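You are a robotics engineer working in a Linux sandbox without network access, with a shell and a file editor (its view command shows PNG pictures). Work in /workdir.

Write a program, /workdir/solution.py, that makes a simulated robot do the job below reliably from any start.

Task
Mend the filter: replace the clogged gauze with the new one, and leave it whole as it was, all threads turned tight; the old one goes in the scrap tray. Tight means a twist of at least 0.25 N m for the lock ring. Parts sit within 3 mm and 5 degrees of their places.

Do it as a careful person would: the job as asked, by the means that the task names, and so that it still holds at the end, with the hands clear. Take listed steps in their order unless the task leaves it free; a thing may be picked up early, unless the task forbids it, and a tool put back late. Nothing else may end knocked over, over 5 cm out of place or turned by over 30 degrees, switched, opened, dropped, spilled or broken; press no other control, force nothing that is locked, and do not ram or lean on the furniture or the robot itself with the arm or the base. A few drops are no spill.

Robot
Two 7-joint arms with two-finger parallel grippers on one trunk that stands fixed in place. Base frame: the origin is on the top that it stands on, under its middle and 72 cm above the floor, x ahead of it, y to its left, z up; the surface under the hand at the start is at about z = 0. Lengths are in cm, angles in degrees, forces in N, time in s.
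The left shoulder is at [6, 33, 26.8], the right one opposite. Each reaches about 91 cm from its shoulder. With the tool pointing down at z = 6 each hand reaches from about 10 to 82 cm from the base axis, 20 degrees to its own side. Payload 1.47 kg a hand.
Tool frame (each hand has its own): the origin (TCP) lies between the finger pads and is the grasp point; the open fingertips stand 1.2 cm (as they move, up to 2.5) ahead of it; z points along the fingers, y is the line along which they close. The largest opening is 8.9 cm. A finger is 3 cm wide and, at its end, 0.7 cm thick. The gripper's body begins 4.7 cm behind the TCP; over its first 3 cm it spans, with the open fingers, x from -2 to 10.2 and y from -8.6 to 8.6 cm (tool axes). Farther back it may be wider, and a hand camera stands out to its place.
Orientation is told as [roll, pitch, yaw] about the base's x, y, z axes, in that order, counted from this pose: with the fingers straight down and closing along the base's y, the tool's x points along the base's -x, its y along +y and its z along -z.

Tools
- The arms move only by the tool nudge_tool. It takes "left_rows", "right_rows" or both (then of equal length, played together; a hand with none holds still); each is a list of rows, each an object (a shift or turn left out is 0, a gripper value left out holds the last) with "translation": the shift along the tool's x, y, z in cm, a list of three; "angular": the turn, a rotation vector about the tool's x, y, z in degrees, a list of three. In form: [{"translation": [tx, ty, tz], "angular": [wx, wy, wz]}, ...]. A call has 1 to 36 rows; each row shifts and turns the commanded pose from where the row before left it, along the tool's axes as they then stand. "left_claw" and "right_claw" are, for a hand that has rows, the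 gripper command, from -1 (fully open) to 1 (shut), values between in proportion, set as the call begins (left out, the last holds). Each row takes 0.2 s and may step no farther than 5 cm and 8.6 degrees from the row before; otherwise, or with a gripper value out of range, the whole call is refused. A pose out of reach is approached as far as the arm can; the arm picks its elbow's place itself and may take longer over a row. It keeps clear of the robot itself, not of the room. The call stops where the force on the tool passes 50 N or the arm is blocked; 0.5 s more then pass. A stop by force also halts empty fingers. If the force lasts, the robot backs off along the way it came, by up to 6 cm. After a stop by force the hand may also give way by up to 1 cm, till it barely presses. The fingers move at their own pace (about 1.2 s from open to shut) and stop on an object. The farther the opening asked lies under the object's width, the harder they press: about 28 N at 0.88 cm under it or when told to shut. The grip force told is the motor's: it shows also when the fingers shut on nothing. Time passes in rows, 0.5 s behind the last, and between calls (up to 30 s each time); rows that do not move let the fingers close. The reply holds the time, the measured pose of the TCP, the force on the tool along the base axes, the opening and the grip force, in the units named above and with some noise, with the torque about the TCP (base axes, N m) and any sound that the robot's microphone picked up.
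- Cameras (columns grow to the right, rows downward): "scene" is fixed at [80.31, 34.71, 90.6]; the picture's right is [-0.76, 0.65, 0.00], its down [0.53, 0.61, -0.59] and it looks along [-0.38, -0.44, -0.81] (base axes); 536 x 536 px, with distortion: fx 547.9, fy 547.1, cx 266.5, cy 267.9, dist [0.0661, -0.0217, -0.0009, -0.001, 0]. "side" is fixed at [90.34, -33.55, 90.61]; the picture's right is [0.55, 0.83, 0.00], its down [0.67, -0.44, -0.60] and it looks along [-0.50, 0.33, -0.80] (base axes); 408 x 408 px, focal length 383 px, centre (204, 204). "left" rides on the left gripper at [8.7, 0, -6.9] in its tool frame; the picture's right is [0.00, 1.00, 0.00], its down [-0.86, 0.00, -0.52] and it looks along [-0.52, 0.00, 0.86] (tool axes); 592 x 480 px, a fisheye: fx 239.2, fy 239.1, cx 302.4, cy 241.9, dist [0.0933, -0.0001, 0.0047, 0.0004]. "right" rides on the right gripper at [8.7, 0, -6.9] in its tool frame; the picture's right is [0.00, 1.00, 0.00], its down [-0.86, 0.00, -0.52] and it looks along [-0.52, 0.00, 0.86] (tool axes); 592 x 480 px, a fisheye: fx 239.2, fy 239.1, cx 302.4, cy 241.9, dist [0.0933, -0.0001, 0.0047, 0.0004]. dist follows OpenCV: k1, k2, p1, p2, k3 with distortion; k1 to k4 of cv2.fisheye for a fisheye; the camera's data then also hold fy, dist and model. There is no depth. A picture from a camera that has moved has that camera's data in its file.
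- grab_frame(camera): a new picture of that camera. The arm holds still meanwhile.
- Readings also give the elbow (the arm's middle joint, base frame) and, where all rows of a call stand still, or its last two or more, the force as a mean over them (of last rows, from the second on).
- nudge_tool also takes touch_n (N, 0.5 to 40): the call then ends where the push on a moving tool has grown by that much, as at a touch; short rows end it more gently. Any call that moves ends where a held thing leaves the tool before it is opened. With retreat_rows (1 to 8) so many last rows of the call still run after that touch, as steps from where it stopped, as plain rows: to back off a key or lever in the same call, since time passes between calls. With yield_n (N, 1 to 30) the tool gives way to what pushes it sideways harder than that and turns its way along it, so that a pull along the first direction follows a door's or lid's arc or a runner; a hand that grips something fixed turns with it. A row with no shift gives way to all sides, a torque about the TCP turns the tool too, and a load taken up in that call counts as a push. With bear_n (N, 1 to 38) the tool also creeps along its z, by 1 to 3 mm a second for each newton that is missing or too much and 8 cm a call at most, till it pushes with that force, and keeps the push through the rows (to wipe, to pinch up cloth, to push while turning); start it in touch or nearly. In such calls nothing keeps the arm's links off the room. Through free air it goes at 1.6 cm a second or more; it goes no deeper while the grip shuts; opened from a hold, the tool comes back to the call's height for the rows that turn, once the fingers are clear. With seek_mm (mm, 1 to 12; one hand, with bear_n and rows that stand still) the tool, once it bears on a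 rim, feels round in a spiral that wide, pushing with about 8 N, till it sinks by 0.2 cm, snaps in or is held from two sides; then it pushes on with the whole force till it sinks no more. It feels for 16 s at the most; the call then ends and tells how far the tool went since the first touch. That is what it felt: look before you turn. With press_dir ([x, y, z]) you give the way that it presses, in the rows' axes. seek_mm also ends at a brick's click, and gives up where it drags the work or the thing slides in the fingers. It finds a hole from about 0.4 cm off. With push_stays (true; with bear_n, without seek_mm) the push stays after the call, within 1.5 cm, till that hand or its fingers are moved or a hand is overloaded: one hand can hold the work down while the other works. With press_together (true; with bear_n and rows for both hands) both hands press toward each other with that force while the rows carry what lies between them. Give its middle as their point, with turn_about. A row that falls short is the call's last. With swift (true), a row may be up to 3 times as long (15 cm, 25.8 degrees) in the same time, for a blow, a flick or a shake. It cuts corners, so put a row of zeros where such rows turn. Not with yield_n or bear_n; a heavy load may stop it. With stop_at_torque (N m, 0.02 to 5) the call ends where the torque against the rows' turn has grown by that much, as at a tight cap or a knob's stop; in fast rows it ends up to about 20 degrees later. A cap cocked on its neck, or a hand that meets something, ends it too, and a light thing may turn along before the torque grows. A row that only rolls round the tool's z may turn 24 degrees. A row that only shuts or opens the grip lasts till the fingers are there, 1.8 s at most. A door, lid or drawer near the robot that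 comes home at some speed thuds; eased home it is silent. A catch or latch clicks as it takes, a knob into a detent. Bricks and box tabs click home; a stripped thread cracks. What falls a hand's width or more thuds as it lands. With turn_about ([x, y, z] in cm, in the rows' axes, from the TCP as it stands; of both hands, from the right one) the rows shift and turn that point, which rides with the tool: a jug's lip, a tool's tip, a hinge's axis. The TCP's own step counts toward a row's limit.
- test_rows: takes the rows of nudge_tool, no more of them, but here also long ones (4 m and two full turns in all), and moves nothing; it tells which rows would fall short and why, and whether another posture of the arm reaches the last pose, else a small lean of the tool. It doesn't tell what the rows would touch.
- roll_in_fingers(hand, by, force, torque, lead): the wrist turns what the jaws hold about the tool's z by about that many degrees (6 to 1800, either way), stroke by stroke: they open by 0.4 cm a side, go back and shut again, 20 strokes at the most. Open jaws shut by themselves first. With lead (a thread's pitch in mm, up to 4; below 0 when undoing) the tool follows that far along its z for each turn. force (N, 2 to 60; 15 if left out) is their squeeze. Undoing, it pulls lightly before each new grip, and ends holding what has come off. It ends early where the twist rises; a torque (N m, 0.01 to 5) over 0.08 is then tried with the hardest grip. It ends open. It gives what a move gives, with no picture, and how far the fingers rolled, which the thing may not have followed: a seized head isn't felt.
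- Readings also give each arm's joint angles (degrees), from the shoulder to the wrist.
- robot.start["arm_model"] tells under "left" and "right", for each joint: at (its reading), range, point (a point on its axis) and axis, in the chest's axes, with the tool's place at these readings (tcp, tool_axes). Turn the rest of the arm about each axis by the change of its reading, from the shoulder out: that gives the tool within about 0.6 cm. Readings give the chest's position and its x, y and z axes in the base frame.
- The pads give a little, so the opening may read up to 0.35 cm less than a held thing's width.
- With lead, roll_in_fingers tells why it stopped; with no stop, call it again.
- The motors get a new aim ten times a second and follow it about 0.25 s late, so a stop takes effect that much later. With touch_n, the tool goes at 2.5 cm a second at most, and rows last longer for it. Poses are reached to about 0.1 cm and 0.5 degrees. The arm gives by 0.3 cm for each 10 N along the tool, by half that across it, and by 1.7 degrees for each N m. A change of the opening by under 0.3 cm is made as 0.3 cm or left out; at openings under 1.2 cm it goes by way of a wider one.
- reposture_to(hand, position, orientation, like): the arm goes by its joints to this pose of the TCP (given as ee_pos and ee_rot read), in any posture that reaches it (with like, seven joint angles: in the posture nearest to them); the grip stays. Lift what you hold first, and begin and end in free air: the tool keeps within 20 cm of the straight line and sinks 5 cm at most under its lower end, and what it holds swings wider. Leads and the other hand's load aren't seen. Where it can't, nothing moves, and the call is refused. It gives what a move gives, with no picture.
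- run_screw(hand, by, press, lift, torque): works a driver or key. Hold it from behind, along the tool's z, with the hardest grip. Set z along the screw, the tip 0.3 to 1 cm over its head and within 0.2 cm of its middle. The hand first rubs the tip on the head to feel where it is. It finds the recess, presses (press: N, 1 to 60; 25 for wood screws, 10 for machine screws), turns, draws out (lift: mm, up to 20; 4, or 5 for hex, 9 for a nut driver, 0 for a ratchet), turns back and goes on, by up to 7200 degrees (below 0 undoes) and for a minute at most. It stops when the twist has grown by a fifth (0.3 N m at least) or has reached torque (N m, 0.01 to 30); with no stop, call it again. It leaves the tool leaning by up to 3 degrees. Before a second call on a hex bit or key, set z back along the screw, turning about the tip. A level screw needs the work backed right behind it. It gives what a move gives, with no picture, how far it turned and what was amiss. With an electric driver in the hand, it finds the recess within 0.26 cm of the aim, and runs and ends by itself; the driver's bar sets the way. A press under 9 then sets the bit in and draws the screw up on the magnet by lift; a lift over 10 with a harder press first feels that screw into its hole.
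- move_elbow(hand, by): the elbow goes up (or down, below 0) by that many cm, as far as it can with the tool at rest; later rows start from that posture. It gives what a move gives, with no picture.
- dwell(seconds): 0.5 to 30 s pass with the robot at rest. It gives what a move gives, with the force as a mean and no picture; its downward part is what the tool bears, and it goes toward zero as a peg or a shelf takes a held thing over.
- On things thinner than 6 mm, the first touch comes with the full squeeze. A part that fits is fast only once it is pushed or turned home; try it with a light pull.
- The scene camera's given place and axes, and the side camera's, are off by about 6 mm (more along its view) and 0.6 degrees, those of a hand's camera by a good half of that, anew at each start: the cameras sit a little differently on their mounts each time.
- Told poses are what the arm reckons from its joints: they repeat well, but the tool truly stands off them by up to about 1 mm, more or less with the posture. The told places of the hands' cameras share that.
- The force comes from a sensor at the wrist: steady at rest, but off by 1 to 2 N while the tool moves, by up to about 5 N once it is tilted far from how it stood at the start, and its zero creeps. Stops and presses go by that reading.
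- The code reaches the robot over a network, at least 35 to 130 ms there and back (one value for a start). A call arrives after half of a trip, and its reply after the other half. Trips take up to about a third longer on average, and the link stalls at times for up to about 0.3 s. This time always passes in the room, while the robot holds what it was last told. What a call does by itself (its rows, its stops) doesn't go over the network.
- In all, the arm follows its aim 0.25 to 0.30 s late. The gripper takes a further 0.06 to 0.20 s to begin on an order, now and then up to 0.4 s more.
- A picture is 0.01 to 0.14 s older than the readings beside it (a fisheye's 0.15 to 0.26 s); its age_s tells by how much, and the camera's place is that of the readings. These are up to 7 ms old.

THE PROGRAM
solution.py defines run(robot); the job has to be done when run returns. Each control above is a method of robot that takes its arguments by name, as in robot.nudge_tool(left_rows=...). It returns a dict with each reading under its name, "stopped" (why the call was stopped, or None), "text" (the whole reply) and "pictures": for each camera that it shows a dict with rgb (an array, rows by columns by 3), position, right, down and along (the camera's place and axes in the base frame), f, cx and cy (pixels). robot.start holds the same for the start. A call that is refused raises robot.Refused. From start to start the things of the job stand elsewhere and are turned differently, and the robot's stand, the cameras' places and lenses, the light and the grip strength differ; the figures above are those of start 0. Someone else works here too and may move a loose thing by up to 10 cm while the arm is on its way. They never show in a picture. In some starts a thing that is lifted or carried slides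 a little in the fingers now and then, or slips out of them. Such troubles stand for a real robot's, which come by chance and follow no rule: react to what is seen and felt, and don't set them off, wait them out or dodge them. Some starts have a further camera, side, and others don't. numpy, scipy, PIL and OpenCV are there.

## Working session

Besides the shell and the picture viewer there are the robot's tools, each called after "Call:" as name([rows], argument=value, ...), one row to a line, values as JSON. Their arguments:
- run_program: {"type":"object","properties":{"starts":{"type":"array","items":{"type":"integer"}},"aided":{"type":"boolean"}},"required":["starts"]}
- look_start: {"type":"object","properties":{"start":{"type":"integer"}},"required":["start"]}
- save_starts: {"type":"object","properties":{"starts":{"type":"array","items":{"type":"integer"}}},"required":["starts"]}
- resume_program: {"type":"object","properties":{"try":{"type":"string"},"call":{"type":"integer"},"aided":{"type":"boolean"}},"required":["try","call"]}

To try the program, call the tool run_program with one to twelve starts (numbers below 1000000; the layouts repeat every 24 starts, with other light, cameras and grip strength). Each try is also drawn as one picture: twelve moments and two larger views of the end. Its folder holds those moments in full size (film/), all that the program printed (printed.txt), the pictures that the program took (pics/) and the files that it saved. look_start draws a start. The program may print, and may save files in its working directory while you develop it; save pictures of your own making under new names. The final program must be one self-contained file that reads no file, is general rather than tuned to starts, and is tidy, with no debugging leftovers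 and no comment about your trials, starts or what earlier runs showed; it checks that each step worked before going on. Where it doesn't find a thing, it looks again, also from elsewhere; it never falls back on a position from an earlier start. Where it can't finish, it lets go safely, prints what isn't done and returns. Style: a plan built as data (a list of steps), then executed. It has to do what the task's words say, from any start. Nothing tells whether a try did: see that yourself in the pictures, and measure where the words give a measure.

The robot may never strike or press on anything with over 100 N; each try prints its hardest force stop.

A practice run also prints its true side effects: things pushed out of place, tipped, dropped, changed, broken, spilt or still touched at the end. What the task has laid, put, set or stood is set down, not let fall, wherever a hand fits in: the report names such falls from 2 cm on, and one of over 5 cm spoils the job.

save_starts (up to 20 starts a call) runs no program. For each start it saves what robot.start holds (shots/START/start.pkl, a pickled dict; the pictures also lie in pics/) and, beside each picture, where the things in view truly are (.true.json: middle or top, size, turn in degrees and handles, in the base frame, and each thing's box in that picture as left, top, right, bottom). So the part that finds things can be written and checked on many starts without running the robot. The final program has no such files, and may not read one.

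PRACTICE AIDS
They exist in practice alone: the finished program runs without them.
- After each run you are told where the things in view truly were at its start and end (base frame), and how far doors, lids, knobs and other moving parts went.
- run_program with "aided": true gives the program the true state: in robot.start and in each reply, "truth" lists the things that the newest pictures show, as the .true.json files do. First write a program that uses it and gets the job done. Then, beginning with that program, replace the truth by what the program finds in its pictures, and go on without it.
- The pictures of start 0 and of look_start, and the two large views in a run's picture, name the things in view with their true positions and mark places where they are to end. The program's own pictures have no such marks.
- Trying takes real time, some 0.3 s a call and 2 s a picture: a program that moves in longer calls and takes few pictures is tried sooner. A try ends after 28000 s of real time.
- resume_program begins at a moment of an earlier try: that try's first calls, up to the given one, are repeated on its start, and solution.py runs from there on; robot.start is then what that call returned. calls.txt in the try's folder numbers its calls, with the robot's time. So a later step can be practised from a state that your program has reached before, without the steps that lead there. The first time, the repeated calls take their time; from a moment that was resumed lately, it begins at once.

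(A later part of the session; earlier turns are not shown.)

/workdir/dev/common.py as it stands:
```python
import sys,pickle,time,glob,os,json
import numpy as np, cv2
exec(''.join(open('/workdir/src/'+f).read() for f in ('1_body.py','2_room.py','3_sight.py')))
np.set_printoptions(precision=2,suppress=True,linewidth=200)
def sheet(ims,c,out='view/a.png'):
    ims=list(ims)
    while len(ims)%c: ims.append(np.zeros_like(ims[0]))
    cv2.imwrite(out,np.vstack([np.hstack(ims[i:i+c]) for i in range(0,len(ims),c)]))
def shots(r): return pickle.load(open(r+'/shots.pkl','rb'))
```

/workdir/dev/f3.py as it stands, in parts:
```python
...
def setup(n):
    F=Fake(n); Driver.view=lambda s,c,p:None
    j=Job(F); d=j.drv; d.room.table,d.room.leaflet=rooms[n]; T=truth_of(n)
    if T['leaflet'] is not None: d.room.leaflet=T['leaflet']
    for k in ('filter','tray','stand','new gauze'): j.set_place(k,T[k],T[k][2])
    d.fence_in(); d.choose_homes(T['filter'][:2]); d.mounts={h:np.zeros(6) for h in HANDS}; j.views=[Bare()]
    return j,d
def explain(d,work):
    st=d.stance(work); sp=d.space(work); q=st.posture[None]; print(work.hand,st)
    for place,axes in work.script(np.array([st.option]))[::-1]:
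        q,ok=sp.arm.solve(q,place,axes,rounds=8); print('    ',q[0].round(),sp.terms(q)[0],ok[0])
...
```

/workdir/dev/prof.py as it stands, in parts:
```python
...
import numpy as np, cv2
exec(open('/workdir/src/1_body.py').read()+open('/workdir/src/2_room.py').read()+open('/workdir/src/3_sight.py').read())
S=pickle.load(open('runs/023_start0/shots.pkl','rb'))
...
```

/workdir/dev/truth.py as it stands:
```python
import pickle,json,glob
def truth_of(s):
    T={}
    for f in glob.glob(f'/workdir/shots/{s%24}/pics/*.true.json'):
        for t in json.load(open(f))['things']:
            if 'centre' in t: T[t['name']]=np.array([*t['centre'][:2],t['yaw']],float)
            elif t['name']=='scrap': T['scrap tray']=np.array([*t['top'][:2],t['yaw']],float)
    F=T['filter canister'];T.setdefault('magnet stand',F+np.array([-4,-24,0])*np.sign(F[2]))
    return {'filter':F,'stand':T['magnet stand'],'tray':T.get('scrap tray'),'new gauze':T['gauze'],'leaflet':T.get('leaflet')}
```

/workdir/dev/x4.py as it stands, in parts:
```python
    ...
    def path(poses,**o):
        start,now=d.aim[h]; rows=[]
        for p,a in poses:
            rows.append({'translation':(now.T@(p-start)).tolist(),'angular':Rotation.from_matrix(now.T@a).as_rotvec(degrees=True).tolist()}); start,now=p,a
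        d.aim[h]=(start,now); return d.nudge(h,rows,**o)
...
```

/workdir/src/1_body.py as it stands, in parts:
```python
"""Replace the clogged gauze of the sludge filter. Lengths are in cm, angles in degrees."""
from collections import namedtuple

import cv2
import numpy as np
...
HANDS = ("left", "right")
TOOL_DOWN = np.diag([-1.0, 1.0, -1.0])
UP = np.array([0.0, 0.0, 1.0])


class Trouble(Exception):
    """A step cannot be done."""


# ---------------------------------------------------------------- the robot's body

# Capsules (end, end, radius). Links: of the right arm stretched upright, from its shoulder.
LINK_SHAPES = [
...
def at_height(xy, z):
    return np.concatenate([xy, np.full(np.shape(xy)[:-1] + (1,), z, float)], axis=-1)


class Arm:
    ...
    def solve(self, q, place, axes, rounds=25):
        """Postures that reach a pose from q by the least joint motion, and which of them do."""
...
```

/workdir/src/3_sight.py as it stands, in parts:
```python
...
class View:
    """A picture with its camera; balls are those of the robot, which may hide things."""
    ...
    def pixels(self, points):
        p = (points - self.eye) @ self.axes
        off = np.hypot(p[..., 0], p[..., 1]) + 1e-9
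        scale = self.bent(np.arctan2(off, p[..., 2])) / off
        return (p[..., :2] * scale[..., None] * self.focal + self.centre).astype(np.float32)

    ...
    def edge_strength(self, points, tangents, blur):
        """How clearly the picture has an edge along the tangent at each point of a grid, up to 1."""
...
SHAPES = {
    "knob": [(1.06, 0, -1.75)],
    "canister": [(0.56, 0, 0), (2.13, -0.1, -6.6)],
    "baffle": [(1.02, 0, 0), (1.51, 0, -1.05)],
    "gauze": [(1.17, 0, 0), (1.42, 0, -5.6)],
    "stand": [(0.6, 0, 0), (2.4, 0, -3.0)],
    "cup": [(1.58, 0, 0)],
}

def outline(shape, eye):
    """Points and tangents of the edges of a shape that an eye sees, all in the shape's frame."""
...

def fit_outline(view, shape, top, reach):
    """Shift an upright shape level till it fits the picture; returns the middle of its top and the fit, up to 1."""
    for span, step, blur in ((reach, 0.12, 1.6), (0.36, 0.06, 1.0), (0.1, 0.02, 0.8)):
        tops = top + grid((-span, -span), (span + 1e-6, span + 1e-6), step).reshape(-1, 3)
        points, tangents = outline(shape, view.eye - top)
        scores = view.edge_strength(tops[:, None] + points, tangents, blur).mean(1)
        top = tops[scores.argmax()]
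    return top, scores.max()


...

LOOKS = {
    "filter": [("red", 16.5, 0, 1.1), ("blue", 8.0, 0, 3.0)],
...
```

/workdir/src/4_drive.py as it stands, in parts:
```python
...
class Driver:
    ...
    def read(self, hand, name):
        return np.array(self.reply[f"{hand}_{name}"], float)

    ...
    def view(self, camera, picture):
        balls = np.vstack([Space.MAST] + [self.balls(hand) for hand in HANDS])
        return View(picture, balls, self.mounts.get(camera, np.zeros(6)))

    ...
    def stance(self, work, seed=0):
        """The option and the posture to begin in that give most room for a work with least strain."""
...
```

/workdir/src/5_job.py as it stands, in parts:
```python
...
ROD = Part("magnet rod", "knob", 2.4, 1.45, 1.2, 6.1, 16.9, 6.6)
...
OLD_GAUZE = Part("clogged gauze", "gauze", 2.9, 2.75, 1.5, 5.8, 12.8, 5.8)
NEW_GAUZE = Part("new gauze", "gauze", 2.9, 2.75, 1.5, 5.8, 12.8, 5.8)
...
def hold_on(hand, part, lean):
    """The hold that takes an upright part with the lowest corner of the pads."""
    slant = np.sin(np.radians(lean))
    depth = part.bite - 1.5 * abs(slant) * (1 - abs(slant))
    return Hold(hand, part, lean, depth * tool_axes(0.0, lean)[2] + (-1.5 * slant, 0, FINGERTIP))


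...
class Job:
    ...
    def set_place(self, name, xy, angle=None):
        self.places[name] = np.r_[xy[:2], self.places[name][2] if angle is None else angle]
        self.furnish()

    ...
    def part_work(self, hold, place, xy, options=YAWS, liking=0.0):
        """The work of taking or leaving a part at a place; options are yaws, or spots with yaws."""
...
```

```bash
cd /workdir; cat > dev/g6.py <<'E'
exec(open('/workdir/dev/common.py').read())
np.set_printoptions(precision=3)
for r in ('runs/034_start28','runs/034_start26'):
    for s in shots(r)[4::4]:
        if s['pose'] is None: continue
        p,R=s['pose']; c=s['pic']; A=np.column_stack([c[k] for k in('right','down','along')])
        print(r[-2:],s['n'],s['camera'],R.T@(np.array(c['position'])-p),Rotation.from_matrix(R.T@A).as_euler('xyz',degrees=True),s['mount'],c.get('age_s'))
E
python3 dev/g6.py
```

```text
28 35 left [ 8.607  0.01  -6.9  ] [-31.019  -0.063  89.996] None 0.207
28 47 left [ 8.73   0.046 -6.911] [-31.238  -0.031  90.014] None 0.222
28 70 right [ 8.661  0.103 -6.96 ] [-31.064   0.096  89.963] None 0.198
28 97 right [ 8.549 -0.075 -6.95 ] [-31.199  -0.014  90.001] [ 0.034  0.001  0.19  -0.083  0.15   0.072] 0.191
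28 155 right [ 8.79  -0.002 -6.98 ] [-31.064  -0.024  90.041] [ 0.034  0.001  0.19  -0.083  0.15   0.072] 0.183
28 228 right [ 8.539 -0.041 -6.965] [-31.241   0.009  89.99 ] [ 0.034  0.001  0.19  -0.083  0.15   0.072] 0.189
28 267 right [ 8.759 -0.03  -6.975] [-31.095  -0.1    90.015] [ 0.034  0.001  0.19  -0.083  0.15   0.072] 0.193
28 308 left [ 8.716  0.028 -6.93 ] [-31.202  -0.038  90.053] [ 0.082  0.263 -0.217  0.048  0.163  0.033] 0.229
28 357 right [ 8.8    0.059 -6.981] [-31.069   0.03   89.981] [ 0.034  0.001  0.19  -0.083  0.15   0.072] 0.188
28 394 right [ 8.591  0.095 -6.985] [-31.124   0.052  90.038] [ 0.034  0.001  0.19  -0.083  0.15   0.072] 0.196
28 462 right [ 8.786  0.071 -6.959] [-31.053  -0.045  89.994] [ 0.034  0.001  0.19  -0.083  0.15   0.072] 0.191
28 659 right [ 8.786  0.016 -6.981] [-31.047  -0.038  90.03 ] [ 0.034  0.001  0.19  -0.083  0.15   0.072] 0.192
28 729 right [ 8.772  0.034 -7.005] [-31.022  -0.108  89.999] [ 0.034  0.001  0.19  -0.083  0.15   0.072] 0.189
28 810 right [ 8.588 -0.099 -6.98 ] [-31.254   0.039  90.039] [ 0.034  0.001  0.19  -0.083  0.15   0.072] 0.175
26 24 left [ 8.761 -0.019 -6.915] [-31.054  -0.039  90.011] None 0.241
26 36 left [ 8.67   0.089 -6.92 ] [-31.145   0.096  90.   ] None 0.238
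26 54 right [ 8.8   -0.019 -6.98 ] [-31.195   0.004  90.05 ] None 0.248
26 76 right [ 8.776  0.067 -6.969] [-31.232   0.016  90.066] [-0.108 -0.316 -0.063  0.314  0.183  0.181] 0.236
26 152 right [ 8.782 -0.035 -6.985] [-31.152   0.052  90.009] [-0.108 -0.316 -0.063  0.314  0.183  0.181] 0.252
26 183 right [ 8.8   -0.015 -6.98 ] [-31.172   0.07   89.997] [-0.108 -0.316 -0.063  0.314  0.183  0.181] 0.223
26 218 right [ 8.557 -0.005 -6.985] [-31.134  -0.038  90.048] [-0.108 -0.316 -0.063  0.314  0.183  0.181] 0.235
26 255 right [ 8.657  0.126 -6.975] [-31.198  -0.056  90.007] [-0.108 -0.316 -0.063  0.314  0.183  0.181] 0.226
26 287 right [ 8.533 -0.026 -6.97 ] [-31.112   0.005  90.039] [-0.108 -0.316 -0.063  0.314  0.183  0.181] 0.243
26 325 right [ 8.556 -0.044 -7.005] [-31.061  -0.048  90.015] [-0.108 -0.316 -0.063  0.314  0.183  0.181] 0.238
26 358 right [ 8.529 -0.022 -6.995] [-31.071  -0.032  90.008] [-0.108 -0.316 -0.063  0.314  0.183  0.181] 0.252
26 433 right [ 8.782  0.057 -6.981] [-31.208   0.053  90.012] [-0.108 -0.316 -0.063  0.314  0.183  0.181] 0.246
```

```bash
cd /workdir; cat > dev/g7.py <<'E'
exec(open('/workdir/dev/common.py').read())
X=[];Y=[];X2=[]
for r in sorted(glob.glob('runs/034_*'))+['runs/031_start1','runs/031_start11']:
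    S=shots(r)
    for h in HANDS:
        M=[s for s in S if s['kind']=='measure' and s['camera']==h and s['found'] is not None and s['true'] is not None and s['shape'] and np.abs(s['found']-s['true'][:2]).max()<0.5]
        if len(M)<5: continue
        A=[s for s in S if s['camera']==h]
        # told camera = p + R eye + w ; told axes = W R C
        B=np.vstack([np.c_[s['pose'][1],np.eye(3)] for s in A]); b=np.concatenate([np.array(s['pic']['position'])-s['pose'][0]-s['pose'][1]@(8.7,0,-6.9) for s in A])
        c=np.linalg.solve(B.T@B+np.diag([1e-3]*6),B.T@b)
        C0=Rotation.from_euler('xyz',[-31.14,0,90],degrees=True).as_matrix()
        rv=np.array([Rotation.from_matrix(np.column_stack([s['pic'][k] for k in('right','down','along')])@(s['pose'][1]@C0).T).as_rotvec(degrees=True) for s in A])
        E=np.array([s['found']-s['true'][:2] for s in M])
        dev=np.array([(np.array(s['pic']['position'])-s['pose'][0]-s['pose'][1]@((8.7,0,-6.9)+c[:3]))[:2] for s in M])
        H=[s for s in S if s.get('hold') and s['camera']==h and s['hold'][2]==0 and s['tilt']<2]
        if not H: continue
        y=np.array([s['pose'][1][:2,1] for s in H]); o=np.array([s['off'][1] for s in H])
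        e=np.linalg.solve(y.T@y+0.3*np.eye(2),y.T@o)
        print(r[-7:],h,'eye',c[:3],'w',c[3:],'rest %.3f'%(b-B@c).std(),'rot',rv.mean(0),rv.std(0),'| err',E.mean(0),'->',(E-dev).mean(0),'hand',e)
E
python3 dev/g7.py
```

```text
start24 right eye [-0.03  0.   -0.01] w [ 0.05 -0.11  0.06] rest 0.018 rot [-0.05 -0.01  0.  ] [0.03 0.02 0.03] | err [ 0.11 -0.04] -> [0.06 0.08] hand [-0.07 -0.07]
start26 right eye [-0.03 -0.   -0.02] w [-0.12 -0.04  0.05] rest 0.017 rot [ 0.05 -0.03 -0.02] [0.03 0.03 0.03] | err [-0.14  0.03] -> [-0.01  0.08] hand [ 0.   -0.08]
start27 left eye [-0.03  0.   -0.03] w [ 0.07 -0.02 -0.02] rest 0.014 rot [-0.03  0.05 -0.06] [0.03 0.03 0.03] | err [ 0.05 -0.03] -> [-0.02 -0.01] hand [-0.04 -0.02]
start28 right eye [-0.04 -0.   -0.04] w [ 0.12 -0.    0.04] rest 0.014 rot [ 0.06 -0.07 -0.01] [0.03 0.03 0.03] | err [0.21 0.04] -> [0.09 0.05] hand [-0.05 -0.  ]
start29 left eye [-0.04 -0.   -0.01] w [-0.06  0.05  0.01] rest 0.014 rot [ 0.02 -0.09 -0.02] [0.03 0.03 0.03] | err [-0.02  0.07] -> [0.04 0.03] hand [-0.03 -0.02]
start29 right eye [-0.03  0.   -0.02] w [ 0.04 -0.11  0.05] rest 0.013 rot [ 0.02 -0.09 -0.02] [0.03 0.02 0.03] | err [ 0.09 -0.11] -> [0.05 0.  ] hand [-0.04  0.03]
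start31 left eye [-0.03 -0.   -0.03] w [ 0.06  0.04 -0.01] rest 0.018 rot [ 0.    0.12 -0.04] [0.03 0.02 0.03] | err [0.06 0.1 ] -> [0.01 0.06] hand [-0.02 -0.04]
start33 right eye [-0.04  0.   -0.02] w [0.02 0.1  0.05] rest 0.015 rot [-0.02  0.04 -0.09] [0.03 0.03 0.03] | err [0.03 0.14] -> [0.02 0.04] hand [-0.04 -0.05]
start36 right eye [-0.03  0.   -0.  ] w [ 0.04 -0.08  0.06] rest 0.016 rot [-0.06 -0.06  0.09] [0.03 0.03 0.03] | err [ 0.09 -0.11] -> [ 0.06 -0.03] hand [-0.02  0.01]
start38 right eye [-0.03  0.   -0.05] w [0.13 0.02 0.03] rest 0.015 rot [-0.12 -0.03 -0.02] [0.03 0.03 0.03] | err [ 0.18 -0.  ] -> [ 0.05 -0.02] hand [-0.   -0.04]
start39 left eye [-0.02  0.    0.03] w [-0.   -0.06  0.04] rest 0.017 rot [0.07 0.06 0.04] [0.04 0.03 0.03] | err [0.01 0.1 ] -> [0.01 0.15] hand [ 0.01 -0.07]
start39 right eye [-0.03  0.01 -0.03] w [0.06 0.07 0.03] rest 0.014 rot [0.07 0.05 0.03] [0.04 0.03 0.03] | err [0.03 0.13] -> [-0.04  0.05] hand [ 0.02 -0.01]
start45 left eye [-0.03  0.   -0.04] w [ 0.08  0.01 -0.03] rest 0.014 rot [-0.01 -0.01 -0.06] [0.03 0.03 0.03] | err [0.12 0.02] -> [0.05 0.01] hand [-0.05 -0.04]
start45 right eye [-0.03  0.    0.07] w [-0.12  0.04  0.15] rest 0.015 rot [-0.02 -0.01 -0.07] [0.03 0.03 0.03] | err [-0.13  0.01] -> [-0.   -0.04] hand [0.02 0.04]
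_start1 left eye [-0.03  0.   -0.04] w [ 0.05  0.05 -0.02] rest 0.014 rot [0.   0.04 0.03] [0.03 0.03 0.03] | err [0.07 0.  ] -> [ 0.01 -0.05] hand [-0.02  0.05]
_start1 right eye [-0.03  0.01 -0.03] w [-0.12 -0.03  0.05] rest 0.013 rot [0.   0.03 0.02] [0.02 0.03 0.04] | err [-0.15 -0.02] -> [-0.03  0.01] hand [0.   0.01]
start11 right eye [-0.03  0.   -0.02] w [ 0.1  -0.02  0.05] rest 0.018 rot [ 0.08 -0.04  0.02] [0.03 0.03 0.03] | err [ 0.17 -0.02] -> [ 0.07 -0.  ] hand [-0.01  0.02]
```

```bash
cd /workdir; cat >> dev/common.py <<'E'
def view_of(s,fix=True):
    p=dict(s['pic']); p['rgb']=cv2.imdecode(p.pop('jpg'),1)
    if fix and s['pose'] is not None: p['position']=s['pose'][0]+s['pose'][1]@(8.67,0,-6.92)
    return View(p,s['balls'],np.zeros(6) if s['mount'] is None else s['mount'])
def runs(*pats): return [r for p in pats for r in sorted(glob.glob('runs/'+p+'_*')) if os.path.exists(r+'/shots.pkl')]
def crop(v,P,half=50,k=3,pts=None):
    c=v.pixels(np.array(P,float)[None])[0]
    M=np.float32([[k,0,k*half-k*c[0]],[0,k,k*half-k*c[1]]])
    im=cv2.warpAffine(v.rgb.astype(np.uint8)[...,::-1].copy(),M,(2*half*k,2*half*k),flags=cv2.INTER_CUBIC)
    if pts is not None:
        for u in v.pixels(pts): cv2.circle(im,tuple(np.round(M@np.r_[u,1]).astype(int)),1,(255,0,255),-1)
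    return im
E
cat > dev/g8.py <<'E'
exec(open('/workdir/dev/common.py').read())
ims=[]
for r in runs('034','031'):
    for s in shots(r):
        if s.get('shape')=='cup':
            v=view_of(s); t=s['true'][:3]
            top,sc=fit_outline(v,SHAPES['cup'],t,1.2)
            print(r,s['n'],top-t,sc)
            ims.append(crop(v,t,40,4))
sheet(ims[:10],5)
E
python3 dev/g8.py
```

```text
runs/034_start26 270 [0.02 0.06 0.  ] 0.36501747
runs/034_start27 293 [-0.04  0.04  0.  ] 0.3817
runs/034_start28 373 [0.04 0.   0.  ] 0.42945006
runs/034_start29 352 [0.72 0.34 0.  ] 0.23894209
runs/034_start31 314 [-0.04  0.12  0.  ] 0.5102039
runs/034_start33 313 [-0.1 -0.   0. ] 0.35756108
runs/034_start36 316 [-0.02 -0.08  0.  ] 0.39684057
runs/034_start45 494 [-0.02 -0.    0.  ] 0.50572276
runs/031_start1 337 [ 0.2  -0.04  0.  ] 0.46654332
runs/031_start11 312 [-0.06 -0.06  0.  ] 0.4018684
```

View /workdir/view/a.png

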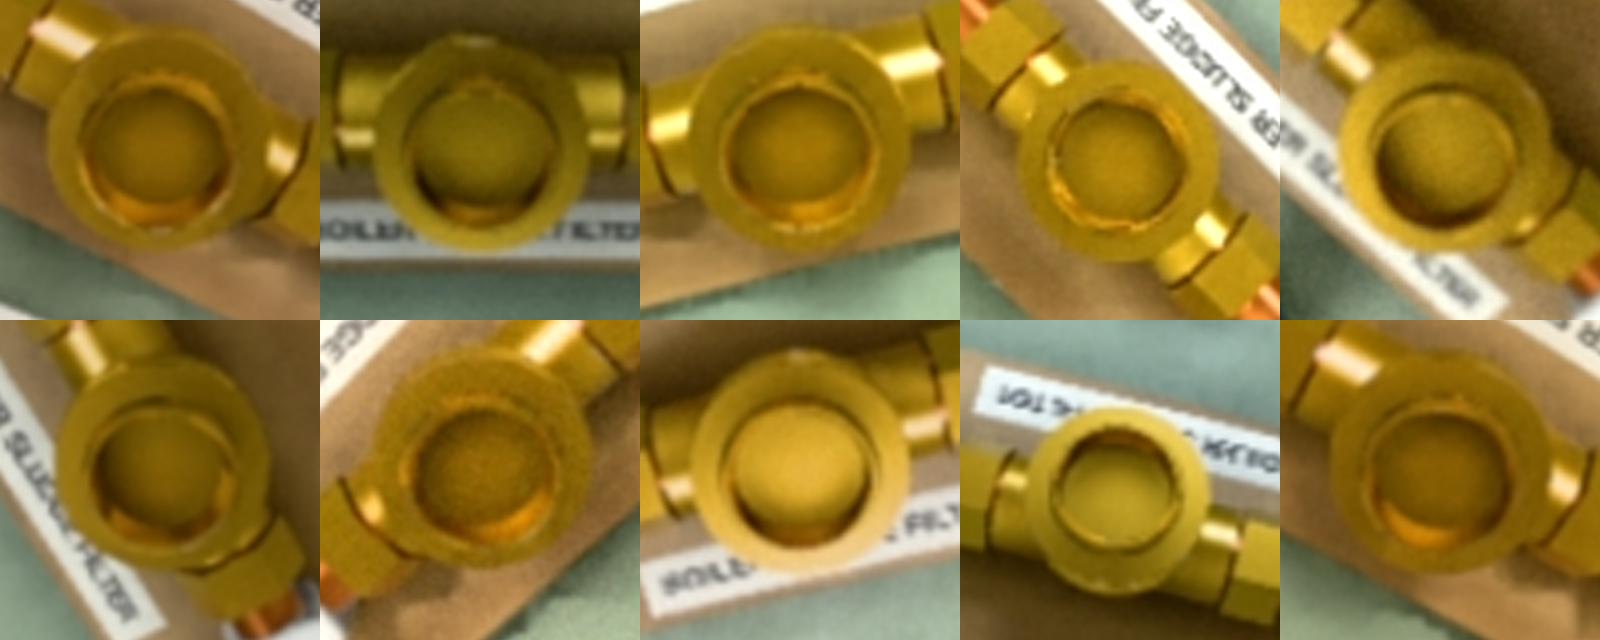

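```bash
cd /workdir; cat dev/fake.py dev/f3.py; grep -E "survey|mounts" runs/034_start39/log.txt | cut -c1-700; sed -n '/STEP fit the new gauze/,$p' runs/034_start39/log.txt | cut -c1-200 | head -30
```

```text
# kinematic stand-in for the robot: tests the planning on the layouts, with the true places
import sys,time,pickle
src=''.join(open('/workdir/src/'+f).read() for f in sorted(__import__('os').listdir('/workdir/src')) if f.endswith('.py'))
exec(src); exec(open('/workdir/dev/truth.py').read())
np.set_printoptions(precision=1,suppress=True,linewidth=200)
rooms=pickle.load(open('/workdir/dev/rooms.pkl','rb'))
class Fake:
    class Refused(Exception): pass
    def __init__(s,n):
        s.start=pickle.load(open(f'/workdir/shots/{n}/start.pkl','rb')); s.A={h:Arm(s.start,h) for h in HANDS}
        s.q={h:np.array(s.start[h+'_joint angles'],float) for h in HANDS}; s.w={h:8.9 for h in HANDS}; s.n=0; s.swings=0; s.tz=0; s.ring=0
    def reply(s,stopped=None):
        s.n+=1; r={'stopped':stopped}
        for h in HANDS:
            p,R=s.A[h].pose(s.q[h])
            r.update({h+'_ee_pos':p[0],h+'_ee_rot':Rotation.from_matrix(R[0]@TOOL_DOWN).as_euler('xyz',degrees=True),h+'_joint angles':s.q[h],h+'_width':s.w[h],h+'_contact_force':np.zeros(3),h+'_torque':np.array([0,0,s.tz])})
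        return r
    def dwell(s,seconds): s.tz+=0.03; return s.reply()
    def reposture_to(s,hand,position,orientation,like): s.q[hand]=np.array(like); s.swings+=1; return s.reply()
    def nudge_tool(s,**kw):
        h='left' if 'left_rows' in kw else 'right'; A=s.A[h]; p,R=[x[0] for x in A.pose(s.q[h])]
        if h+'_claw' in kw:
            w=(1-kw[h+'_claw'])*4.45
            s.w[h]=next((x for x,d in ((2.4,.45),(4.35,.45),(3.15,.45),(2.9,.45),(5.9,1)) if abs(w+d-x)<1e-3),w)
        for row in kw[h+'_rows']:
            p=p+R@np.array(row.get('translation',[0,0,0]),float); R=R@Rotation.from_rotvec(row.get('angular',[0,0,0]),degrees=True).as_matrix()
            q,ok=A.solve(s.q[h],p,R); s.q[h]=q[0]
            if not ok[0]: print('   !! unreachable',h,p,q[0]); return s.reply('blocked')
        if 'stop_at_torque' in kw:
            s.ring+=abs(sum(r['angular'][2] for r in kw[h+'_rows']))
            if s.ring>1090: return s.reply('torque')
        return s.reply()
class Bare:
    def shows(s,c,p): return np.ones(p.shape[:2])
    def sees(s,p): return np.ones(p.shape[:2],bool)
def test(n,verbose=False,move=None):
    T=truth_of(n); out=[]; F=Fake(n)
    def survey(s):
        s.room.table,s.room.leaflet=rooms[n]; s.views=[Bare()]
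        if T['leaflet'] is not None: s.room.leaflet=T['leaflet']
        s.drv.fence_in(); s.drv.choose_homes(T['filter'][:2])
        if verbose: print(s.drv.homes,[a.fence for a in s.drv.arms.values()])
        for k in ('filter','tray','stand','new gauze'):
            p=T[k] if T[k] is not None else print('no',k)
            s.set_place(k,p,p[2])
        s.drv.mounts={h:np.zeros(6) for h in HANDS}
        if move: move(s)
    Job.measure=lambda s,v,p:s.places[p][:2]
    Driver.look=lambda s,c:None
    Driver.view=lambda s,c,p:None
    Job.log=lambda s,*w: (print(*w) if verbose else None, out.append('|') if w[0]=='STEP' else None)
    def take(s,work):
        o=_take(s,work); sl=s.slack_ahead(work,o); st=s.arms[work.hand].strain(s.posture(work.hand)[None])[0]
        if verbose: print('   took',work.hand,work.near,o,'%.1f'%sl,s.posture(work.hand).round())
        out.append('%s%.1f'%(work.hand[0],sl)+('*'*int(st/80))); return o
    Driver.take=take
    def pick(s,hold):
        if hold.lean: out.append('L%d'%hold.lean)
        _pick(s,hold)
    Job.pick=pick
    PLAN[0]=PLAN[0]._replace(action=survey); PLAN[1]=PLAN[1]._replace(action=lambda s:None)
    t0=time.time(); run(F); print(n,' '.join(out),'swings',F.swings,'%.0fs'%(time.time()-t0),flush=True)
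_take=Driver.take; _pick=Job.pick
if __name__=='__main__':
    for n in sys.argv[1:]: test(int(n),len(sys.argv)==2)
exec(open('/workdir/dev/fake.py').read().split("if __name__")[0])
import inspect,textwrap
code=src[src.index("    def slack(self, q):"):src.index("    def follow(self")].replace("def slack","def terms").replace("return np.min(spare, axis=0)","return np.array(spare).T")
exec(textwrap.dedent(code)); Space.terms=terms
def setup(n):
    F=Fake(n); Driver.view=lambda s,c,p:None
    j=Job(F); d=j.drv; d.room.table,d.room.leaflet=rooms[n]; T=truth_of(n)
    if T['leaflet'] is not None: d.room.leaflet=T['leaflet']
    for k in ('filter','tray','stand','new gauze'): j.set_place(k,T[k],T[k][2])
    d.fence_in(); d.choose_homes(T['filter'][:2]); d.mounts={h:np.zeros(6) for h in HANDS}; j.views=[Bare()]
    return j,d
def explain(d,work):
    st=d.stance(work); sp=d.space(work); q=st.posture[None]; print(work.hand,st)
    for place,axes in work.script(np.array([st.option]))[::-1]:
        q,ok=sp.arm.solve(q,place,axes,rounds=8); print('    ',q[0].round(),sp.terms(q)[0],ok[0])
if __name__=='__main__':
    print('walls things floor mast other self limits fence elbow wrist')
    for n in (12,4):
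        j,d=setup(n); print(n,d.homes,d.arms['left'].low,d.arms['left'].high)
        for h in HANDS: explain(d,j.spin_work(h,j.places['filter'][:2],120))
    j,d=setup(16); print(d.homes,[a.fence for a in d.arms.values()])
    sp=Space(d.arms['left'],d.room,d.balls('right'),d.hand_balls('left'))
    for q in np.linspace(d.posture('left'),d.homes['left'],10): print(q.round(),sp.terms(q)[0])
#13 t20 survey [ -9. -79.  62.  49.] [ 31.59 -47.82 275.88] {'filter': array([ 10. , -15.5,  90. ]), 'tray': array([  2., -51.,  70.]), 'stand': array([13.,  9.,  0.]), 'new gauze': array([6. , 5.5, 0. ])}
#59 t94 mounts {'left': array([ 0.2 , -0.09, -0.23,  0.29,  0.08,  0.06]), 'right': array([ 0.22,  0.28, -0.33,  0.05, -0.22, -0.16])} [  9.04 -14.87  90.  ]
#317 t492 STEP fit the new gauze
#317 t492 hold right new gauze 0.0
#318 t496 STEP fit the new gauze
#318 t496 hold right new gauze 0.0
#319 t500 STEP fit the new gauze
#319 t500 hold right new gauze 0.0
#320 t504 STEP fit the new gauze
#320 t504 hold right new gauze 0.0
```

View /workdir/runs/034_start39/pics/000_scene.png

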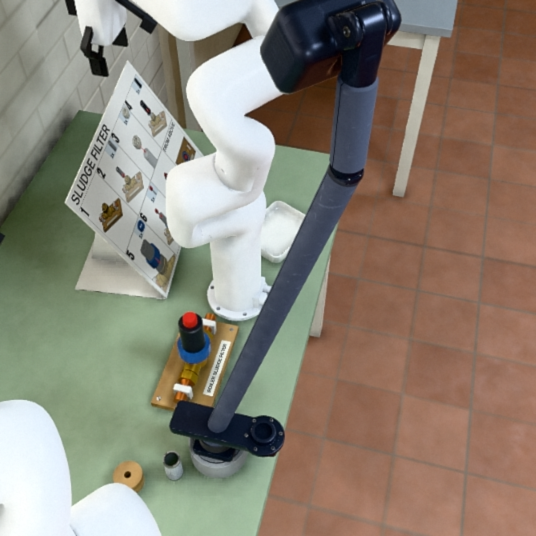

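```bash
cd /workdir; grep -E "measure (canister|flow baffle) (canister|baffle)" runs/034_start39/log.txt | cut -c1-120; cat > dev/f4.py <<'E'
exec(open('/workdir/dev/f3.py').read().split("if __name__=='__main__':\n    print('walls")[0])
j,d=setup(15); j.where={ROD:'stand',OLD_GAUZE:'tray',NEW_GAUZE:'new gauze'}; j.set_place('new gauze',np.array([6.,5.5]),0); j.set_place('stand',np.array([13.,9.]),0)
print('walls things floor mast other self limits fence elbow wrist')
for lean in (0,10,-12,20,-25,33,45,55):
    for h in HANDS:
        hold=hold_on(h,NEW_GAUZE,lean)
        print(lean,h,[ (round(s.slack,1),s.option) for p in ('new gauze','filter') for s in [d.stance(j.part_work(hold,p,j.places[p][:2]))]])
for h in HANDS: explain(d,j.part_work(hold_on(h,NEW_GAUZE,0),'new gauze',j.places['new gauze'][:2]))
E
python3 dev/f4.py
```

```text
#239 t382 measure canister canister expected [ 25. -15.] 7.8 true [ 25.  -15.1   7.8   0. ] error [-0.02  0.04] found [ 
#268 t420 measure flow baffle baffle expected [25.  0.] 1.8 true [24.9 -0.2  1.8  0. ] error [0.02 0.12] found [24.92 -0
walls things floor mast other self limits fence elbow wrist
0 left [(np.float64(-0.6), np.float64(75.0)), (np.float64(2.7), np.float64(-60.0))]
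0 right [(np.float64(-0.6), np.float64(75.0)), (np.float64(0.9), np.float64(-90.0))]
10 left [(np.float64(-0.6), np.float64(75.0)), (np.float64(3.5), np.float64(45.0))]
10 right [(np.float64(-0.6), np.float64(75.0)), (np.float64(2.1), np.float64(105.0))]
-12 left [(np.float64(-2.1), np.float64(-120.0)), (np.float64(3.3), np.float64(-60.0))]
-12 right [(np.float64(-2.1), np.float64(-120.0)), (np.float64(2.6), np.float64(-75.0))]
20 left [(np.float64(-0.7), np.float64(60.0)), (np.float64(2.8), np.float64(15.0))]
20 right [(np.float64(-0.6), np.float64(75.0)), (np.float64(3.2), np.float64(105.0))]
-25 left [(np.float64(-1.9), np.float64(-135.0)), (np.float64(2.8), np.float64(0.0))]
-25 right [(np.float64(-1.9), np.float64(-135.0)), (np.float64(5.3), np.float64(-135.0))]
33 left [(np.float64(-1.3), np.float64(45.0)), (np.float64(3.2), np.float64(15.0))]
33 right [(np.float64(-1.3), np.float64(45.0)), (np.float64(2.7), np.float64(165.0))]
45 left [(np.float64(-1.1), np.float64(45.0)), (np.float64(3.7), np.float64(15.0))]
45 right [(np.float64(-1.1), np.float64(45.0)), (np.float64(2.5), np.float64(30.0))]
55 left [(np.float64(-1.0), np.float64(45.0)), (np.float64(4.2), np.float64(15.0))]
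55 right [(np.float64(-1.0), np.float64(45.0)), (np.float64(2.8), np.float64(15.0))]
left Stance(score=np.float64(-3.23285993743413), slack=np.float64(-0.6391645654300413), option=np.float64(75.0), posture=array([ 82.9, -40.2,   6. , 164.7,   4.7,  55.5, -20.2]))
     [ 83. -40.   6. 165.   5.  55. -20.] [32.6  4.2 17.2  1.9 22.7  7.6  4.1  inf 50.9 17.2] True
     [ 83. -34.   7. 161.   5.  53. -19.] [31.4  5.2 17.2 -0.2 20.6  8.7  5.3  inf 49.7 16.3] True
     [ 83. -27.   8. 165.   5.  42. -19.] [30.   3.2 12.5 -0.6 20.5  7.4  3.9  inf 51.1 12.6] True
     [ 83. -17.   9. 168.   5.  29. -19.] [28.6  1.6  7.8 -0.5 20.8  6.6  3.1  inf 51.9  8.3] True
right Stance(score=np.float64(-3.4635563530334608), slack=np.float64(-0.6391996978852006), option=np.float64(75.0), posture=array([  70.9,   -6. ,   18.1,  137.3,    2.5,   48.4, -167.7]))
     [  71.   -6.   18.  137.    2.   48. -168.] [25.9  4.2 17.2  1.9 11.2 14.6  1.1  inf 41.8 14.8] True
     [  72.  -10.   18.  142.    4.   48. -168.] [26.1  5.2 17.2 -0.2 13.4 13.4  0.9  inf 43.2 14.8] True
     [  71.   -4.   19.  145.    2.   39. -167.] [25.7  3.2 12.5 -0.6 14.  12.4  1.5  inf 44.2 11.8] True
     [  71.    3.   19.  146.   -2.   30. -163.] [25.2  1.6  7.8 -0.5 13.9 12.   2.5  inf 44.8  8.8] True
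```

```bash
cd /workdir; python3 - <<'E'
s=open('src/3_sight.py').read()
a=s.index("def fit_outline"); b=s.index("LOOKS = {")
s=s[:a]+'''def fit_outline(view, shape, top, reach, ways=LEVEL):
    """Shift an upright shape along some ways till it fits a view; returns the middle of its top and the fit, up to 1."""
    for span, step, blur in ((reach, 0.12, 1.6), (min(reach, 0.36), 0.06, 1.0), (0.1, 0.02, 0.8)):
        tops = top + np.array(list(product(np.arange(-span, span + 1e-6, step), repeat=len(ways)))) @ ways
        points, tangents = outline(SHAPES[shape], view.eye - top)
        scores = view.edge_strength(tops[:, None] + points, tangents, blur).mean(1)
        top = tops[scores.argmax()]
    return top, scores.max()


def find_round(view, shape, xy, z, reach):
    """Where the top of an upright round thing is, at a height and near a spot, or None."""
    top, score = fit_outline(view, shape, at_height(xy, z), reach)
    return top[:2] if score > 0.3 else None


'''+s[b:]
s=s.replace('''    "cup": [(1.58, 0, 0)],\n''','')
open('src/3_sight.py','w').write(s)
s=open('src/1_body.py').read()
s=s.replace("from collections import namedtuple\n","from collections import namedtuple\nfrom itertools import product\n")
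s=s.replace("UP = np.array([0.0, 0.0, 1.0])\n","LEVEL, UP = np.eye(3)[:2], np.eye(3)[2]\n")
s=s.replace('''    """A step cannot be done."""
''','''    """A step cannot be done."""


class Slip(Trouble):
    """A held part has left the fingers."""
''')
open('src/1_body.py','w').write(s)
E
cat > dev/g9.py <<'E'
exec(open('/workdir/dev/common.py').read())
# cling check, slide check
for r in runs('034','031'):
    S=shots(r)
    for s in S:
        if s.get('hold') and s['hold'][1][0]=='flow baffle':
            v=view_of(s); p,R=s['pose']; top=p+R@s['hold'][3]
            print(r[-7:],[t['centre'][2] for t in s['truth'] if t['name']=='clogged gauze'],'stays %.2f'%fit_outline(v,'gauze',at_height(top[:2],12.8),0.36)[1],'hangs %.2f'%fit_outline(v,'gauze',top-1.1*UP,0.36)[1]); break
D={}
for r in runs('034','031'):
    S=[s for s in shots(r) if s.get('hold')]; mark=None
    for s in S:
        v=view_of(s); hand,part,lean,top=s['hold']; p,R=s['pose']
        if s['kind']=='any':
            t,sc=fit_outline(v,part[1],p+R@top,0.7); mark=R.T@(t-p); z0=(R@s['off'])[2]; first=(R.T@(t-p)-top,sc)
        else:
            t0=p+R@mark; t,sc=fit_outline(v,part[1],t0,1.5,[UP]); sc0=fit_outline(v,part[1],t0,0.06,[UP])[1]
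            true=z0-(R@s['off'])[2]; est=t0[2]-t[2]
            D.setdefault(part[0],[]).append((est-true,sc,sc-sc0,first[1]))
            if abs(est)>0.15 or abs(true)>0.15: print(r[-7:],s['n'],part[0],lean,'true %.2f est %.2f score %.2f gain %.2f'%(true,est,sc,sc-sc0),first)
for k,v in D.items(): v=np.array(v); print(k,len(v),v.mean(0),v.std(0),v.min(0))
E
python3 dev/g9.py
```

```text
start24 [17.2] stays 0.13 hangs 0.26
start26 [9.9] stays 0.53 hangs 0.09
start27 [9.9] stays 0.44 hangs 0.11
start28 [9.9] stays 0.48 hangs 0.12
start29 [9.9] stays 0.43 hangs 0.11
start31 [9.9] stays 0.38 hangs 0.14
start33 [9.9] stays 0.48 hangs 0.12
start36 [9.9] stays 0.45 hangs 0.11
start38 [17.4] stays 0.12 hangs 0.27
start39 [9.9] stays 0.43 hangs 0.13
start41 [17.2] stays 0.14 hangs 0.26
start45 [9.9] stays 0.46 hangs 0.10
_start1 [9.9] stays 0.53 hangs 0.08
start11 [9.9] stays 0.52 hangs 0.15
start31 314 new gauze 0.0 true 0.24 est 0.26 score 0.29 gain 0.01 (array([ 0.46, -0.1 , -0.  ]), np.float32(0.35125345))
start36 391 canister 0.0 true 0.04 est 0.24 score 0.18 gain 0.03 (array([-0.43,  0.14,  0.  ]), np.float32(0.24160491))
start36 739 canister 0.0 true 1.02 est 1.02 score 0.24 gain 0.13 (array([-0.43,  0.14,  0.  ]), np.float32(0.24160491))
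start39 303 clogged gauze 20.0 true -0.01 est 0.72 score 0.29 gain 0.04 (array([0.15, 0.01, 0.05]), np.float32(0.408302))
start41 87 magnet rod 55.0 true 0.10 est 0.18 score 0.43 gain 0.00 (array([0.08, 0.04, 0.11]), np.float32(0.49058768))
start45 94 magnet rod 0.0 true 0.06 est 0.18 score 0.25 gain 0.00 (array([ 0.37,  0.06, -0.  ]), np.float32(0.24596322))
_start1 300 clogged gauze 20.0 true -0.02 est -0.30 score 0.26 gain 0.01 (array([-0.16,  0.06, -0.06]), np.float32(0.25221422))
_start1 337 new gauze 45.0 true 0.03 est -0.20 score 0.40 gain 0.00 (array([0.09, 0.06, 0.09]), np.float32(0.43702462))
magnet rod 25 [0.02 0.34 0.   0.35] [0.07 0.08 0.   0.08] [-0.16  0.19  0.    0.22]
canister 25 [0.01 0.27 0.01 0.29] [0.08 0.05 0.03 0.04] [-0.21  0.17  0.    0.19]
flow baffle 24 [0.   0.26 0.   0.29] [0.05 0.05 0.   0.06] [-0.09  0.17  0.    0.21]
clogged gauze 12 [0.03 0.34 0.   0.35] [0.23 0.05 0.01 0.06] [-0.28  0.24  0.    0.24]
new gauze 10 [-0.03  0.4   0.    0.39] [0.08 0.06 0.   0.05] [-0.23  0.29  0.    0.31]
```

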